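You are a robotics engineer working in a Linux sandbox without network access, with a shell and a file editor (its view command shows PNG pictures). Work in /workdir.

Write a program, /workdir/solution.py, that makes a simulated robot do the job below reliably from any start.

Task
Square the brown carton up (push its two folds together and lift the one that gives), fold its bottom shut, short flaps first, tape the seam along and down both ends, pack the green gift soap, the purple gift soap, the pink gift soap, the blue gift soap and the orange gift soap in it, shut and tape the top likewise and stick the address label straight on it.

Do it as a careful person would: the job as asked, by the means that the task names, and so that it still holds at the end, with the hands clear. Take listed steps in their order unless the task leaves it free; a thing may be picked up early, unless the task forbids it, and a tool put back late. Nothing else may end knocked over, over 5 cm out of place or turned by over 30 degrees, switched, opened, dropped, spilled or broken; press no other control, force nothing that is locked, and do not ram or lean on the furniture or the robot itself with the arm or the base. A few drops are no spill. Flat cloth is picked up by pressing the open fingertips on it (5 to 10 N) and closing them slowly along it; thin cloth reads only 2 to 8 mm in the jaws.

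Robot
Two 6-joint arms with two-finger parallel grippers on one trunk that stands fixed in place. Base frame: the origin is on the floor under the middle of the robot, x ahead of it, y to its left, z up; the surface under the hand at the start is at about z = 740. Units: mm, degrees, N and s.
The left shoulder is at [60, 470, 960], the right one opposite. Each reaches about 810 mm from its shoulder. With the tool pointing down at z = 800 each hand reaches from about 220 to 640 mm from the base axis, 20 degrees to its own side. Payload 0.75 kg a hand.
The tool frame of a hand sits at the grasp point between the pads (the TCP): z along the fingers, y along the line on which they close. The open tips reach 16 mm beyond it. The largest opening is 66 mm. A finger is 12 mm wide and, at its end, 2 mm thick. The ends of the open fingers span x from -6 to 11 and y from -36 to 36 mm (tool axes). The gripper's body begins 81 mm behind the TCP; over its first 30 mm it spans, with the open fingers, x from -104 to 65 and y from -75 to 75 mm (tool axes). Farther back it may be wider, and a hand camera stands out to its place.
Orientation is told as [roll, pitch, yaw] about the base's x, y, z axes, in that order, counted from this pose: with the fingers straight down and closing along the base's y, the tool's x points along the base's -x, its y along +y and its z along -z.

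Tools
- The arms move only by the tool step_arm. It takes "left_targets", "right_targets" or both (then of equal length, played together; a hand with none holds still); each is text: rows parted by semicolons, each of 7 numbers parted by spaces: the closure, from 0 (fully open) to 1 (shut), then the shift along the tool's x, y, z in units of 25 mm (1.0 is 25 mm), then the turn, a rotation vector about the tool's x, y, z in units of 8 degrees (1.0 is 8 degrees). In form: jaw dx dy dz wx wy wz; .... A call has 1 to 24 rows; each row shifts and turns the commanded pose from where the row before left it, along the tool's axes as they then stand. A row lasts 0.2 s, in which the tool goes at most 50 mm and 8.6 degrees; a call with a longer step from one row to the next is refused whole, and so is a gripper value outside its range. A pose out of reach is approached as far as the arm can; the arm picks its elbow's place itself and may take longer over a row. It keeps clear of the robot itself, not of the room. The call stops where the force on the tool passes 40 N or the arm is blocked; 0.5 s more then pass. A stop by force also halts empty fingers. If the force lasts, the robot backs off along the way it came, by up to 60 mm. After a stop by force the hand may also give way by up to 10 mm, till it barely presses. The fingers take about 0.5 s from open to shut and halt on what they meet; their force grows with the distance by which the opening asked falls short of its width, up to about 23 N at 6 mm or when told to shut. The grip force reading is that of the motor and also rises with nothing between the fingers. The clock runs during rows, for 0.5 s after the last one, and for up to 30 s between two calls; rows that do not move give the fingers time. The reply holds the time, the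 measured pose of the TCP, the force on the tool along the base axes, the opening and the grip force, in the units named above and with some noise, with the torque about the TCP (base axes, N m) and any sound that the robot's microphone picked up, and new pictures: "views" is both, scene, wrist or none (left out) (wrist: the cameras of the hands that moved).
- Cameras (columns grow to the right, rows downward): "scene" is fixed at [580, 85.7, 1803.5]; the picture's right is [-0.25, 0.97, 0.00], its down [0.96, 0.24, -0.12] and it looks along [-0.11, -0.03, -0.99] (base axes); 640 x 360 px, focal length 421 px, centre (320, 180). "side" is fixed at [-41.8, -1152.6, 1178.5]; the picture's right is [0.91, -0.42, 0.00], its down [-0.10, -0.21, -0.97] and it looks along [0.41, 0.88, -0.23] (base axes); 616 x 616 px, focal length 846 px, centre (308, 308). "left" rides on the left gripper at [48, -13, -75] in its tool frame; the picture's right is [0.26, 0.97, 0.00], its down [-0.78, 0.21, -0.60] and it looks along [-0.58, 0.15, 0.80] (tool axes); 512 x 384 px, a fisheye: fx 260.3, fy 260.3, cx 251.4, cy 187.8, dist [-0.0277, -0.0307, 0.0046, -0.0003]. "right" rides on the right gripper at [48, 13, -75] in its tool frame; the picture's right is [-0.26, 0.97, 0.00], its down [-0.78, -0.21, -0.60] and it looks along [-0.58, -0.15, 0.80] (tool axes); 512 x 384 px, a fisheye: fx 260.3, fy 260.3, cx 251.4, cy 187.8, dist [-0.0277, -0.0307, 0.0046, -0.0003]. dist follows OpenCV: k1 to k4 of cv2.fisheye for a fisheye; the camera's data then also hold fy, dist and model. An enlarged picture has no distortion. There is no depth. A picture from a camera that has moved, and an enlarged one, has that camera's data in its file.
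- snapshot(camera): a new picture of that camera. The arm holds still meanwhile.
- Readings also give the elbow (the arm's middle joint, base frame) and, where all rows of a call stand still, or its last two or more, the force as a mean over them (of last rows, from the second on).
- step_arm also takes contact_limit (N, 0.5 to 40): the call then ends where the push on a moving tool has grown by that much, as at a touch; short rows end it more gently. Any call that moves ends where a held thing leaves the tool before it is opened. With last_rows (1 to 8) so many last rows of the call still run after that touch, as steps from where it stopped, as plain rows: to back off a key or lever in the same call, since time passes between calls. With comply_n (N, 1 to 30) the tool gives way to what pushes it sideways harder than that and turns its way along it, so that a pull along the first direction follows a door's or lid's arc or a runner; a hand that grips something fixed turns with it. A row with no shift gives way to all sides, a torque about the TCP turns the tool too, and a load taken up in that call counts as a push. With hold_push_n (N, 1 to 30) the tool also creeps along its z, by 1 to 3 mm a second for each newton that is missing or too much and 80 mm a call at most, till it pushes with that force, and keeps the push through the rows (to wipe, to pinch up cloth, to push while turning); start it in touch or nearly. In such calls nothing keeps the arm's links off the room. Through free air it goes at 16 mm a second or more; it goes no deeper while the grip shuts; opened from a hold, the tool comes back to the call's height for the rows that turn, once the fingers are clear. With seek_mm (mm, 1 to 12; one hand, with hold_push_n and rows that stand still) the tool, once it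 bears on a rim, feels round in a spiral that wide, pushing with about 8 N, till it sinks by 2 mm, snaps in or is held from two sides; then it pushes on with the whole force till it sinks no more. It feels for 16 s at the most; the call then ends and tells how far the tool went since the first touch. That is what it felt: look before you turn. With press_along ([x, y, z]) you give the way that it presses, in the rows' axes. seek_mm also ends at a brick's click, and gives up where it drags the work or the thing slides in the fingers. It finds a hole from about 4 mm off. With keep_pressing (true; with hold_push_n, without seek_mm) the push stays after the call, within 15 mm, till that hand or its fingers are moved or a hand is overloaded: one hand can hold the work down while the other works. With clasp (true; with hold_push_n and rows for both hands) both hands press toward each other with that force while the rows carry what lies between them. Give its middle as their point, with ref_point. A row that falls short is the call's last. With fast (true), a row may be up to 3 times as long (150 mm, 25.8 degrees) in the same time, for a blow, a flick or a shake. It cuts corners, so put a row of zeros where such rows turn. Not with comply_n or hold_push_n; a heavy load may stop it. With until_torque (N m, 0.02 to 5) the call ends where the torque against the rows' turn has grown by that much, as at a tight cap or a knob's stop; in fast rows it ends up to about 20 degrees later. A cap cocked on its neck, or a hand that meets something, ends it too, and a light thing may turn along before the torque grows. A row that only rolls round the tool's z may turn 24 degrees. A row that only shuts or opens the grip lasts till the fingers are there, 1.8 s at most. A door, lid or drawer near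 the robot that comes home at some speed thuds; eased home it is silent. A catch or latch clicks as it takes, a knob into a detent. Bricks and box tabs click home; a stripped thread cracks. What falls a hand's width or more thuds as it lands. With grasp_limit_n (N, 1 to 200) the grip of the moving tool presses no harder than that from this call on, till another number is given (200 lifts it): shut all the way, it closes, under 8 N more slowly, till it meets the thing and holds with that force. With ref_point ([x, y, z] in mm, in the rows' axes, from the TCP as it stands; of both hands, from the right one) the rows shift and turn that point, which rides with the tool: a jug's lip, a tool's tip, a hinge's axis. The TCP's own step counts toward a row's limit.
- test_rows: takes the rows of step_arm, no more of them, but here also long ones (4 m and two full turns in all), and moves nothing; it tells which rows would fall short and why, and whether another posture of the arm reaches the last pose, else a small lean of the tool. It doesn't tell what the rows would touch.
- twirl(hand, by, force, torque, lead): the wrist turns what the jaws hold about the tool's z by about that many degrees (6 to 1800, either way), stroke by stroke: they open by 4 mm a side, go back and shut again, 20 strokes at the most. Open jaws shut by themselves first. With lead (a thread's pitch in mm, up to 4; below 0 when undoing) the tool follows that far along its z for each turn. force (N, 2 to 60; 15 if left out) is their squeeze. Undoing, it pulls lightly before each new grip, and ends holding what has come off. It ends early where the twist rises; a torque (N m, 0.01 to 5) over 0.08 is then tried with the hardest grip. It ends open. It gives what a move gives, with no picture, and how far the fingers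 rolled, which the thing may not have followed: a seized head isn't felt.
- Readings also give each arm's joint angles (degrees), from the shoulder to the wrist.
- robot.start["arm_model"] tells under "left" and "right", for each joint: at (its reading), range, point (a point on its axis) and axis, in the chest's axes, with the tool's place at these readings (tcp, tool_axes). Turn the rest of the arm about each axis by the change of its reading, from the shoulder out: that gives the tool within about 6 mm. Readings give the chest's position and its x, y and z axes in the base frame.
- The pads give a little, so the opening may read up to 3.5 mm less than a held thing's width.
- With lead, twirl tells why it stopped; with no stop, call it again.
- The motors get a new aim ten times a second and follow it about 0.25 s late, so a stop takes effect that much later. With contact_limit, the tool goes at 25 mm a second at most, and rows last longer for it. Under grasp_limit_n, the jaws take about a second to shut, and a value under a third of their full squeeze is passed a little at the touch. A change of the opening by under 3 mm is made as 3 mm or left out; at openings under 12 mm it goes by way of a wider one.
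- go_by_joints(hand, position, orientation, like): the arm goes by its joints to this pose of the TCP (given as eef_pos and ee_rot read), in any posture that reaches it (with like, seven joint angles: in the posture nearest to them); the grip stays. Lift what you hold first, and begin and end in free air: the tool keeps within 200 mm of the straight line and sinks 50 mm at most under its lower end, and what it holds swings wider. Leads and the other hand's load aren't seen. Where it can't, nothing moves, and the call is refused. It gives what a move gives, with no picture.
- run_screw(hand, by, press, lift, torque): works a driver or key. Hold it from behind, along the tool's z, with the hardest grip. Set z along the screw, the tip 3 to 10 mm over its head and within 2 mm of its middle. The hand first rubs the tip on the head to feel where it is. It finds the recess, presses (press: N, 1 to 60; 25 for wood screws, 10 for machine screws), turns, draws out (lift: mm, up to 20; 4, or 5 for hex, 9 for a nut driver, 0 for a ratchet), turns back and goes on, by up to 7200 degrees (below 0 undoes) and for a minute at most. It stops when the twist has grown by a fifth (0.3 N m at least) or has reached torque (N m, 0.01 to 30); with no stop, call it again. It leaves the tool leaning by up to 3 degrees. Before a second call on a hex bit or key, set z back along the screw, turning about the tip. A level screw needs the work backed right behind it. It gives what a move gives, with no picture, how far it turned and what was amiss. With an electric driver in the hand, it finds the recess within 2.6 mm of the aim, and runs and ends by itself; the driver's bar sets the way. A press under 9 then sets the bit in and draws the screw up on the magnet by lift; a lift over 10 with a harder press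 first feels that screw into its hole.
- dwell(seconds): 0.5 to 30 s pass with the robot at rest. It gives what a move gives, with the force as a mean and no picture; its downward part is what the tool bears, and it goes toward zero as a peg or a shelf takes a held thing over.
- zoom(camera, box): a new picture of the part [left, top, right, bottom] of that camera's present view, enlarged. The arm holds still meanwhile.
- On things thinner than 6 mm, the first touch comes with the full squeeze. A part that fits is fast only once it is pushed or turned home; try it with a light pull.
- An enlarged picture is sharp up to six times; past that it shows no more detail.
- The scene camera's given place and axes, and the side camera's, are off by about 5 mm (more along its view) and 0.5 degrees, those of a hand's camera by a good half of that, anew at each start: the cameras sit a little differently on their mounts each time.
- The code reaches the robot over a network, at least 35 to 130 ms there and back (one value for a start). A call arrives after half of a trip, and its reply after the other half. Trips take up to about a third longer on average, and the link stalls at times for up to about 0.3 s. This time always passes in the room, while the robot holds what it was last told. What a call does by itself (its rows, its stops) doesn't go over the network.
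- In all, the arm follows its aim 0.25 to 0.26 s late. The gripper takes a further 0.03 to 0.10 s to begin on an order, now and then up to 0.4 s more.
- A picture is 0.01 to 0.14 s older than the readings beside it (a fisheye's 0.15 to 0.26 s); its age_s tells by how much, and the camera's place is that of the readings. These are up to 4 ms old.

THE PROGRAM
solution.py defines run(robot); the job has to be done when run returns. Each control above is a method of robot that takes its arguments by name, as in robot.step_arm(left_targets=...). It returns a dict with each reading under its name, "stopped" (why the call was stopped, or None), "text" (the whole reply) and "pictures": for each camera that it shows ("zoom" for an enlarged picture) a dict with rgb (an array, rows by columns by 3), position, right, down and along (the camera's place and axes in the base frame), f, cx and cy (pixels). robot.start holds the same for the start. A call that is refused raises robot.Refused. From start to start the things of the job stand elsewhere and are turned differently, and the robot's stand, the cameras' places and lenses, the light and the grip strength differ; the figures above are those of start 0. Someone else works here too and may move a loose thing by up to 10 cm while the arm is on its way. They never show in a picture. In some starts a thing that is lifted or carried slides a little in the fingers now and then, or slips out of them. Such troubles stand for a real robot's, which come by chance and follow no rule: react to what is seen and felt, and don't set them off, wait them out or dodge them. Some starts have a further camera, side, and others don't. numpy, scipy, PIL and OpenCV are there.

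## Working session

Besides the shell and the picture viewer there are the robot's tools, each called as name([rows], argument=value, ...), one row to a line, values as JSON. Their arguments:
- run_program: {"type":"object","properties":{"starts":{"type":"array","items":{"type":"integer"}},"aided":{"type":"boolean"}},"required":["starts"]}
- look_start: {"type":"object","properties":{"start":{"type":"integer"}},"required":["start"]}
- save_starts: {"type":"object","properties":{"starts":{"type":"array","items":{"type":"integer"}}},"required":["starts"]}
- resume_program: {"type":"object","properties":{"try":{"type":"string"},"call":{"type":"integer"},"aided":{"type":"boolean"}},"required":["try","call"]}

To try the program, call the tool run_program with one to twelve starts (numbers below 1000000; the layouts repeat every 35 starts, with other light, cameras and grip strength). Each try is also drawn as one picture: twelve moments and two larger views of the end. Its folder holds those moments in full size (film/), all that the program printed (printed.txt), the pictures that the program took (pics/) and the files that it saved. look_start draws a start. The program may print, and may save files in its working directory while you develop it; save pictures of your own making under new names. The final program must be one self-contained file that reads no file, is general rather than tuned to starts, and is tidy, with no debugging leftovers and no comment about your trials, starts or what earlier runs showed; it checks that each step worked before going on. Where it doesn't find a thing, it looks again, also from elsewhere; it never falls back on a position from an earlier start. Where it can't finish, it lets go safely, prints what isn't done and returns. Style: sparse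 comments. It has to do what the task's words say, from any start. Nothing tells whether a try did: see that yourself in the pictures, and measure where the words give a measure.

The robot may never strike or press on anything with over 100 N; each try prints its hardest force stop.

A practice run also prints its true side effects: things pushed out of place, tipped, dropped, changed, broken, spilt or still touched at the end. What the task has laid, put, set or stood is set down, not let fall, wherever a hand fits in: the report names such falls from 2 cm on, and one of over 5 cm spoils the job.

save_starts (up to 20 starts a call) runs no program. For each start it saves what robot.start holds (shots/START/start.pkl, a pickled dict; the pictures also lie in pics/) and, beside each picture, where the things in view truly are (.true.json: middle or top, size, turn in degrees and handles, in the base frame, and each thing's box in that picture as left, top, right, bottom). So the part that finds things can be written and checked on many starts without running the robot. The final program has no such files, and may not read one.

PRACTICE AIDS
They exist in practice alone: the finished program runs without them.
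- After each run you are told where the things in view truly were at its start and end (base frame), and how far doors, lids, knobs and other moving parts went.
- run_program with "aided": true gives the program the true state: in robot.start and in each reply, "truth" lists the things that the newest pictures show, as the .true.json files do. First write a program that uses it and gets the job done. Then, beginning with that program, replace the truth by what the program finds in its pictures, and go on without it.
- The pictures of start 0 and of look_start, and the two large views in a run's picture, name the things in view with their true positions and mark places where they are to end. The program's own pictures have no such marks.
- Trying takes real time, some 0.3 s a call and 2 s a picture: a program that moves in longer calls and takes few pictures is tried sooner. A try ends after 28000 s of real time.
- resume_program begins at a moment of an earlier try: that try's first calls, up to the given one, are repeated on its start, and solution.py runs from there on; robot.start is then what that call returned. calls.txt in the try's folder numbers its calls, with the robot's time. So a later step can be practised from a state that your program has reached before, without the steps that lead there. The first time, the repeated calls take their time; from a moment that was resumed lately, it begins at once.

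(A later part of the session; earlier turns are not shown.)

```bash
cd /workdir; ls; ls f dev src; wc -l f/*.py dev/*.py src/*.py
```

```text
__pycache__
camfit.py
dev
dry.py
f
hist.py
idfit.py
last.sh
lib1.py
mk.sh
mk2.sh
mont.py
pics
rect.py
rect2.py
runs
shots
side.sh
solution.py
src
start0
t1.py
t10.py
t2.py
t3.py
t4.py
t5.py
t6.py
t7.py
t8.py
t9.py
tab.py
tab2.py
v
dev:
bounds.pkl
design.py
dry1.py
dry2.py
dry_extra.py
fake.py
fit1.py
lay.py
ld.py
over.py
rectm.py
tips.py
tips2.py
tips3.py
v1.py
v2.py
v3.py
v4.py
v5.py
v6.py
x1.py
x2.py
x3.py

f:
a_geo.py
b_arm.py
c_pic.py
d_fit.py
e_see.py
g_job.py

src:
arm0.py
arm1.py
base0.py
dev.py
e1.py
e2.py
e3.py
st.py
   135 f/a_geo.py
   355 f/b_arm.py
   144 f/c_pic.py
   146 f/d_fit.py
    96 f/e_see.py
   331 f/g_job.py
    52 dev/design.py
     6 dev/dry1.py
    50 dev/dry2.py
     1 dev/dry_extra.py
    33 dev/fake.py
    32 dev/fit1.py
    31 dev/lay.py
    31 dev/ld.py
    26 dev/over.py
     7 dev/rectm.py
    10 dev/tips.py
    12 dev/tips2.py
    13 dev/tips3.py
    11 dev/v1.py
    12 dev/v2.py
    14 dev/v3.py
    12 dev/v4.py
    11 dev/v5.py
    10 dev/v6.py
    29 dev/x1.py
    30 dev/x2.py
    21 dev/x3.py
   134 src/arm0.py
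   234 src/arm1.py
    15 src/base0.py
    33 src/dev.py
    24 src/e1.py
    11 src/e2.py
     5 src/e3.py
   177 src/st.py
  2294 total
```

```bash
cd /workdir; cat f/a_geo.py f/b_arm.py
```

```text
"""Square up a flat carton, shut and tape its bottom, pack five soaps, shut and tape its top, label it.

Units are mm, degrees, N and s. Places are those that the scene camera sees; each arm is tied to them
by showing that camera its fingertips.
"""
from itertools import product, zip_longest
from typing import NamedTuple

import cv2
import numpy as np
from scipy.optimize import least_squares, linear_sum_assignment
from scipy.spatial.transform import Rotation


class Trouble(Exception):
    """A step did not go as planned."""


# ---------------------------------------------------------------------------------------- geometry

def vec(*values):
    return np.array(values, float)


ZERO, UP = vec(0, 0, 0), vec(0, 0, 1)
TABLE = 740
FINGERS_DOWN = np.diag([-1.0, 1.0, -1.0])
norm = np.linalg.norm


def sin(angle):
    return np.sin(np.radians(angle))


def cos(angle):
    return np.cos(np.radians(angle))


def tan(angle):
    return np.tan(np.radians(angle))


def atan(y, x):
    return np.degrees(np.arctan2(y, x))


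def acos(value):
    return np.degrees(np.arccos(np.clip(value, -1, 1)))


def wrap(angle, period=360):
    return (angle + period / 2) % period - period / 2


def unit(vector):
    return vector / norm(vector)


def bearing(vector):
    return atan(vector[1], vector[0])


def heading(angle):
    return vec(cos(angle), sin(angle), 0)


def level(point, z):
    return vec(point[0], point[1], z)


def rot_y(angle):
    c, s = cos(angle), sin(angle)
    return np.array([[c, 0, s], [0, 1, 0], [-s, 0, c]])


def rot_z(angle):
    c, s = cos(angle), sin(angle)
    return np.array([[c, -s, 0], [s, c, 0], [0, 0, 1]])


def turn(axis, angle=1):
    return Rotation.from_rotvec(np.radians(axis * angle)).as_matrix()


def turn_between(first, second):
    return np.degrees(Rotation.from_matrix(first.T @ second).as_rotvec())


def aim(azimuth, dip, roll=0):
    """Tool axes with the fingers pointing toward `azimuth` and `dip` degrees below level."""
    return rot_z(azimuth) @ rot_y(90 + dip) @ rot_z(roll)


def frame(fingers, closing):
    z = unit(fingers)
    y = unit(closing - z * (closing @ z))
    return np.column_stack([np.cross(y, z), y, z])


class Thing(NamedTuple):
    """Something that lies level, and the bearing of its length."""
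    middle: np.ndarray
    angle: float

    def at(self, along, across, up=0):
        return self.middle + rot_z(self.angle) @ vec(along, across, up)

    def ahead(self, points):
        return (points - self.middle) @ heading(self.angle)


class To(NamedTuple):
    """A waypoint of a hand's working point; what is None stays as it is."""
    at: np.ndarray = None
    rot: np.ndarray = None
    jaw: float = None
    push: np.ndarray = None

    def by(self, shift):
        return self._replace(at=self.at + shift)

    def pushing(self, force):
        return self._replace(push=force)

    def shut(self, jaw=1):
        return self._replace(jaw=jaw)

    def then(self, way):
        return To(*(old if new is None else new for old, new in zip(self, way)))

    def toward(self, end, part):
        return To(self.at + (end.at - self.at) * part, self.rot @ turn(turn_between(self.rot, end.rot), part),
                  end.jaw, self.push + (end.push - self.push) * part)


# -------------------------------------------------------------------------------------------- arms

JOINT_RANGE = np.array([[-175, 175], [-104, 70], [2, 178], [-175, 175], [-105, 126], [-175, 175]], float)
STIFFNESS = vec(77, 477, 409, 18, 67, 19)           # N m / rad
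SAG = vec(0, .11, .1, .6, .35, 0)                   # degrees / N m
STICTION = vec(.13, .29, .2, .18, .24, .13)         # degrees
STICTION_LOADED = vec(0, .055, .045, 0, 0, 0)       # degrees / N m
UPPER_ARM, FOREARM, HAND = vec(60, 0, 300), 300, 199.7
REACH = 562                                         # shoulder to wrist; farther out the joints bind
TIP = vec(0, 0, 16)
HAND_OUTLINE = np.array([(x, side * y, z) for side in (-1, 1) for x, y, z in (
    (0, 36, 16), (25, 75, -73), (-25, 75, -73), (25, 75, -98), (-25, 75, -98), (65, 25, -70),
    (-110, 25, -96), (-110, 25, -138), (45, 35, -200), (-45, 35, -200))], float)
CLUTTER_TOP = 850


class Row(NamedTuple):
    """Joint angles that are wanted, and those that must be ordered to get them from soft joints."""
    wanted: np.ndarray
    ordered: np.ndarray
    jaw: float
    push: np.ndarray
    slack: np.ndarray


def margin(q):
    return np.minimum(q - JOINT_RANGE[:, 0], JOINT_RANGE[:, 1] - q).min()


class Arm:
    def __init__(self, rig, name):
        self.rig, self.name = rig, name
        self.side = 1 if name == "right" else -1
        self.shoulder = vec(60, -470 * self.side, 960)
        self.zero = np.zeros(6)     # how far the joints truly stand from their readings
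        self.bias = np.zeros(6)
        self.busy = False
        self.empty()
        self.read(rig.robot.start)
        self.rest(0)

    def empty(self):
        self.tip, self.load, self.held = TIP, 0, np.zeros((0, 3))

    def pose(self, q):
        tcp, rot, _ = self.forward(q)
        return To(tcp + rot @ self.tip, rot, self.row.jaw, self.row.push)

    @property
    def at(self):
        return self.pose(self.q).at

    @property
    def rot(self):
        return self.pose(self.q).rot

    @property
    def goal(self):
        return self.pose(self.row.wanted)

    @property
    def lag(self):
        return self.goal.at - self.at

    def read(self, reply):
        rot = Rotation.from_euler("xyz", reply[self.name + "_ee_rot"], True).as_matrix() @ FINGERS_DOWN
        self.gap = reply[self.name + "_finger_gap"]
        self.q = np.delete(vec(*reply[self.name + "_joint angles"]), 2)
        for q in self.inverse(To(reply[self.name + "_eef_pos"] + rot @ self.tip, rot)):
            finer = wrap(q + self.zero)
            if abs(finer[4]) > 8 and np.abs(finer - self.q).max() < 5:
                self.q = finer

    def rest(self, jaw):
        self.row, self.synced = Row(self.q, self.q, jaw, ZERO, np.zeros(6)), False

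    def forward(self, q):
        """The TCP, the tool's axes, and a point and an axis for each joint."""
        s, q = self.side, q + self.zero
        waist = rot_z(s * q[0])
        forearm = waist @ rot_y(q[1] + q[2])
        rolled = forearm @ rot_z(s * q[3])
        rot = rolled @ rot_y(q[4]) @ rot_z(s * q[5])
        shoulder = self.shoulder
        elbow = shoulder + waist @ rot_y(q[1]) @ UPPER_ARM
        wrist = elbow + FOREARM * forearm[:, 2]
        points = np.array([shoulder, shoulder, elbow, wrist, wrist, wrist])
        axes = np.array([s * UP, waist[:, 1], waist[:, 1], s * forearm[:, 2], rolled[:, 1], s * rot[:, 2]])
        return wrist + HAND * rot[:, 2], rot, (points, axes)

    def wrist(self, pose):
        return pose.at - pose.rot @ (self.tip + HAND * UP) - self.shoulder

    def inverse(self, pose):
        """The joint angles for a pose, with the wrist bent either way."""
        wrist, upper, crank = self.wrist(pose), norm(UPPER_ARM), atan(UPPER_ARM[0], UPPER_ARM[2])
        span = norm(wrist)
        if span > upper + FOREARM - 1:
            return []
        waist = bearing(wrist)
        lean = acos(wrist[2] / span) - acos((upper ** 2 + span ** 2 - FOREARM ** 2) / (2 * upper * span))
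        bend = acos((span ** 2 - upper ** 2 - FOREARM ** 2) / (2 * upper * FOREARM))
        w = (rot_z(waist) @ rot_y(lean + bend)).T @ pose.rot
        return [wrap(vec(self.side * waist, lean - crank, bend + crank, self.side * atan(s * w[1, 2], s * w[0, 2]),
                         s * acos(w[2, 2]), self.side * atan(s * w[2, 1], -s * w[2, 0])) - self.zero) for s in (1, -1)]

    def track(self, poses, q):
        """Joint angles along poses, going on from q without regard to the joints' ranges."""
        path = []
        for pose in poses:
            steps = [wrap(other - q) for other in self.inverse(pose)]
            if not steps:
                raise Trouble(f"the {self.name} hand cannot reach {pose.at.round()}")
            q = q + min(steps, key=lambda step: np.abs(step).max())
            path.append(q)

    def postures(self, poses):
        """For each way to bend the wrist: its least margin along poses, and its angles at the first."""
        poses = [pose.pushing(ZERO) for pose in poses]
        fine = poses[:1] + [a.toward(b, t) for a, b in zip(poses, poses[1:]) for t in (.25, .5, .75, 1)]
        if any(not self.inverse(pose) for pose in fine):
            return []
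        paths = [self.track(fine, q) for q in self.inverse(poses[0])]
        return [(min(min(margin(q), 2 * abs(q[4])) for q in path), path[0]) for path in paths]

    def jacobian(self, q):
        tcp, rot, (points, axes) = self.forward(q)
        return np.cross(axes, tcp + rot @ self.tip - points).T / 1000

    def gravity(self, q):
        tcp, rot, (points, axes) = self.forward(q)
        shoulder, elbow, wrist = points[1:4]
        masses = ((1, .8, shoulder + .8 * (elbow - shoulder)), (2, 1.1, (elbow + wrist) / 2),
                  (5, 1.1, wrist + 90 * rot[:, 2]), (5, self.load, tcp + 60 * rot[:, 2]))
        return sum(9.81e-3 * kg * np.cross(centre - points, axes)[:, 2] * (np.arange(6) <= last)
                   for last, kg, centre in masses)

    def rows(self, steps):
        """Turn (angles, jaw, push) steps into rows that make up for sag, friction and the push."""
        last, rows = self.row, []
        for q, jaw, push in steps:
            if margin(q) < 0 or np.abs(q - last.wanted).max() > 60:
                raise Trouble(f"the {self.name} wrist cannot turn that way")
            slack, weight = np.clip(last.slack + (q - last.wanted) / .04, -1, 1), self.gravity(q)
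            ordered = (q + self.bias - SAG * weight + (STICTION + STICTION_LOADED * np.abs(weight)) * slack
                       + np.degrees(self.jacobian(q).T @ push / STIFFNESS))
            count = self.count(last.ordered, ordered, 48, 8.4)
            rows += [Row(q, part, jaw, push, slack) for part in np.linspace(last.ordered, ordered, count + 1)[1:]]
            last = rows[-1]
        return rows

    def count(self, first, last, shift, angle):
        """How many rows a move by the joints needs to keep each within a shift and a turn."""
        parts = 1 + int(np.abs(last - first).max() / 10)
        poses = [self.forward(q - self.zero) for q in np.linspace(first, last, parts + 1)]
        return 1 + int(parts * max(max(norm(b[0] - a[0]) / shift, norm(turn_between(a[1], b[1])) / angle)
                                   for a, b in zip(poses, poses[1:])))

    def spell(self, rows):
        poses = [self.forward(row.ordered - self.zero) for row in [self.row] + rows]
        return ";".join(" ".join(f"{value:.5f}" for value in (
            row.jaw, *a[1].T @ (b[0] - a[0]) / 25, *turn_between(a[1], b[1]) / 8))
            for row, a, b in zip(rows, poses, poses[1:]))

    def sweep(self, postures, speed=220):
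        steps, last = [], self.row.wanted
        for q in postures:
            count = max(self.count(last, q, speed * .2, 7.8), int(np.abs(q - last).max() / 14) + 1)
            steps += [(part, self.row.jaw, ZERO) for part in np.linspace(last, q, count + 1)[1:]]
            last = q
        return steps

    def jump(self, wanted, ordered):
        tcp, rot, _ = self.forward(ordered - self.zero)
        self.rig.call("go_by_joints", hand=self.name, position=tcp.tolist(),
                      orientation=Rotation.from_matrix(rot @ FINGERS_DOWN).as_euler("xyz", True).tolist(),
                      like=np.insert(ordered, 2, 0).tolist())
        self.row, self.synced = self.row._replace(wanted=wanted, ordered=ordered), True

    def sync(self):
        """After a stop the robot's aim is only roughly known, and rows count from it."""
        if not self.synced:
            self.jump(self.row.wanted, self.row.ordered)

    def outline(self, q):
        tcp, rot, _ = self.forward(q)
        return tcp + np.vstack([HAND_OUTLINE, self.held]) @ rot.T

    def is_free(self, q):
        points = self.outline(q)
        other = self.rig.left if self is self.rig.right else self.rig.right
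        elbow, wrist = other.forward(other.q)[2][0][2:4]
        links = np.vstack([np.linspace(elbow, wrist, 5), other.outline(other.q)])
        return (points[:, 2] > self.rig.floor(points)).all() and norm(points[:, None] - links, axis=2).min() > 55

    def route(self, goal):
        """Postures that lead to `goal`, raised at the shoulder just enough to pass over everything."""
        for lifts in sorted(product(range(0, 73, 8), repeat=2), key=lambda pair: sum(pair) + max(pair) / 2):
            vias = [np.maximum(q - vec(0, lift, 0, 0, 0, 0), np.minimum(q, JOINT_RANGE[:, 0] + 25))
                    for q, lift in zip((self.row.wanted, goal), lifts)]
            if all(map(self.is_free, vias)) and all(map(self.is_free, np.linspace(*vias, 30))):
                return vias + [goal]
        raise Trouble(f"the {self.name} arm has no free way")

    def glide(self, postures):
        """Go through postures by the joints. Rows cannot pass a straight wrist, so that is jumped over."""
        self.bias, pending, last = np.zeros(6), [], self.row.wanted
        self.sync()
        for q in postures:
            if last[4] * q[4] < 0:
                before, after = (last + (q - last) * np.clip((abs(last[4]) + d) / abs(q - last)[4], 0, 1)
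                                 for d in (-14, 14))
                self.rig.play({self: self.sweep(pending + [before])})
                self.jump(after, after)
                pending = []
            pending.append(q)
            last = q
        self.rig.play({self: self.sweep(pending)})

    def travel(self, *poses):
        """Go through free air to the first pose, in the posture that serves the later ones best."""
        choices = [(least, q) for least, q in self.postures(poses) if least > 0]
        if not choices:
            raise Trouble(f"the {self.name} hand cannot reach {poses[0].at.round()} and on")
        _, q = max(choices, key=lambda c: min(c[0], 25) - np.abs(c[1] - self.q).max() / 50 + 4 * (c[1][4] > 0))
        if poses[0].jaw is not None:
            self.row = self.row._replace(jaw=poses[0].jaw)
        self.glide(self.route(q))

    def approach(self, start, *later, back=UP * 70):
        self.travel(start.by(back), start, *later)
        self.go(start)

    def move(self, *way, **options):
        self.rig.move({self: way}, **options)

    def shift(self, *shifts, **options):
        start = self.goal.at
        self.move(*(To(start + total, push=ZERO) for total in np.cumsum(shifts, axis=0)), **options)

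    def go(self, *way, **options):
        self.move(*way, **options)
        self.rig.trim(self)

    def grip(self, jaw, rows=3, **options):
        self.rig.play({self: [(self.row.wanted, jaw, self.row.push)] * rows}, **options)

    def feel(self, reach, way=-UP):
        """Creep along `way` until the hand stays behind, and give the point where it rests."""
        start, lag = self.goal.at, max(self.lag @ way, 0)
        for depth in np.arange(3, reach + 3, 3):
            self.move(To(start + way * depth), speed=15)
            if self.lag @ way > lag + 2.5:
                return self.at
        raise Trouble(f"the {self.name} hand felt nothing")


class Rig:
    """Both arms, and the room that they have to keep clear of."""

    def __init__(self, robot):
        self.robot, self.sounds = robot, []
        self.left, self.right = self.arms = Arm(self, "left"), Arm(self, "right")
        self.card, self.carton = Thing(vec(540, 0, TABLE), 0), None

    def floor(self, points):
        """How high a travelling hand must stay over these places."""
        floor = np.clip(TABLE + 1.6 * (self.card.ahead(points) + 40), CLUTTER_TOP, 1040)
        if self.carton is not None:
            floor = np.maximum(floor, self.carton.roof(points))
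        return floor

    def call(self, tool, **options):
        try:
            reply = getattr(self.robot, tool)(**options)
        except self.robot.Refused as refusal:
            raise Trouble(f"{tool} was refused: {refusal}") from None
        for line in reply["text"].splitlines():
            if line.startswith("heard:"):
                self.sounds += line[6:].replace(",", " ").split()
        for arm in self.arms if "left_eef_pos" in reply else ():
            arm.read(reply)
            if reply["stopped"]:
                arm.rest(arm.row.jaw)
            if arm.name + " hand out of reach" in reply["text"]:
                arm.synced = False
        if reply["stopped"]:
            raise Trouble(reply["stopped"])
        return reply

    def play(self, paths, **options):
        paths = {arm: arm.rows(steps) for arm, steps in paths.items()}
        count = max(map(len, paths.values()))
        for first in range(0, count, 24):
            targets = {}
            for arm, rows in paths.items():
                rows = (rows + rows[-1:] * count)[first:min(first + 24, count)]
                targets[arm.name + "_targets"], arm.row = arm.spell(rows), rows[-1]
            self.call("step_arm", views="none", **targets, **options)

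    def move(self, ways, speed=100, spin=38, **options):
        """Take the hands through their waypoints on straight lines, in step with each other."""
        now, poses = {arm: arm.goal for arm in ways}, {arm: [] for arm in ways}
        for stage in zip_longest(*ways.values(), fillvalue=To()):
            legs = {arm: (now[arm], now[arm].then(way)) for arm, way in zip(ways, stage)}
            count = int(np.ceil(max(max(5 * norm(b.at - a.at) / speed, 5 * norm(turn_between(a.rot, b.rot)) / spin,
                                        norm(b.push - a.push) / 3, 1) for a, b in legs.values())))
            for arm, (start, end) in legs.items():
                poses[arm] += [start.toward(end, (i + 1) / count) for i in range(count)]
                now[arm] = end
        self.play({arm: [(q, pose.jaw, pose.push) for q, pose in zip(arm.track(path, arm.row.wanted), path)]
                   for arm, path in poses.items()}, **options)

    def trim(self, *arms):
        """Work off what is left of the hands' lag in free air."""
        for _ in range(2):
            arms = [arm for arm in arms if norm(arm.lag) > 1]
            for arm in arms:
                error, slack = arm.row.wanted - arm.q, arm.row.slack
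                off = np.abs(error) > .05
                arm.bias = np.clip(arm.bias + .7 * error * off * (np.abs(slack) > .99), -.35, .35)
                arm.row = arm.row._replace(slack=np.where(off, np.sign(error), slack))
            if arms:
                self.move({arm: [To()] * 2 for arm in arms})

    def follow(self, ways, tolerance=5, tries=3, most=12):
        """Like move, against a resistance: the push grows with the lag, up to `most` each way."""
        for stage in zip(*ways.values()):
            for _ in range(tries):
                steps = {}
                for arm, way in zip(ways, stage):
                    jacobian = arm.jacobian(arm.q)
                    give, axes = np.linalg.eigh(1000 * (jacobian / STIFFNESS) @ jacobian.T)
                    push = axes.T @ arm.row.push + .7 * np.minimum(1 / give, 1.2) * (axes.T @ arm.lag)
                    steps[arm] = [way.pushing(axes @ np.clip(push, -most, most))]
                self.move(steps, speed=60)
                if all(norm(arm.lag) < tolerance for arm in ways):
                    break

    def wait(self, seconds):
        self.call("dwell", seconds=seconds)

    def tuck(self, *arms):
        """Fold arms away, out of the scene camera's sight and each other's way."""
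        routes = {}
        for arm in arms or [arm for arm in self.arms if not arm.busy]:
            goal = np.r_[-50, -45, 122, arm.row.wanted[3:]]
            if np.abs(goal - arm.row.wanted).max() > 1:
                arm.sync()
                arm.bias, routes[arm] = np.zeros(6), arm.sweep(arm.route(goal), speed=235)
        if routes:
            self.play(routes)
```

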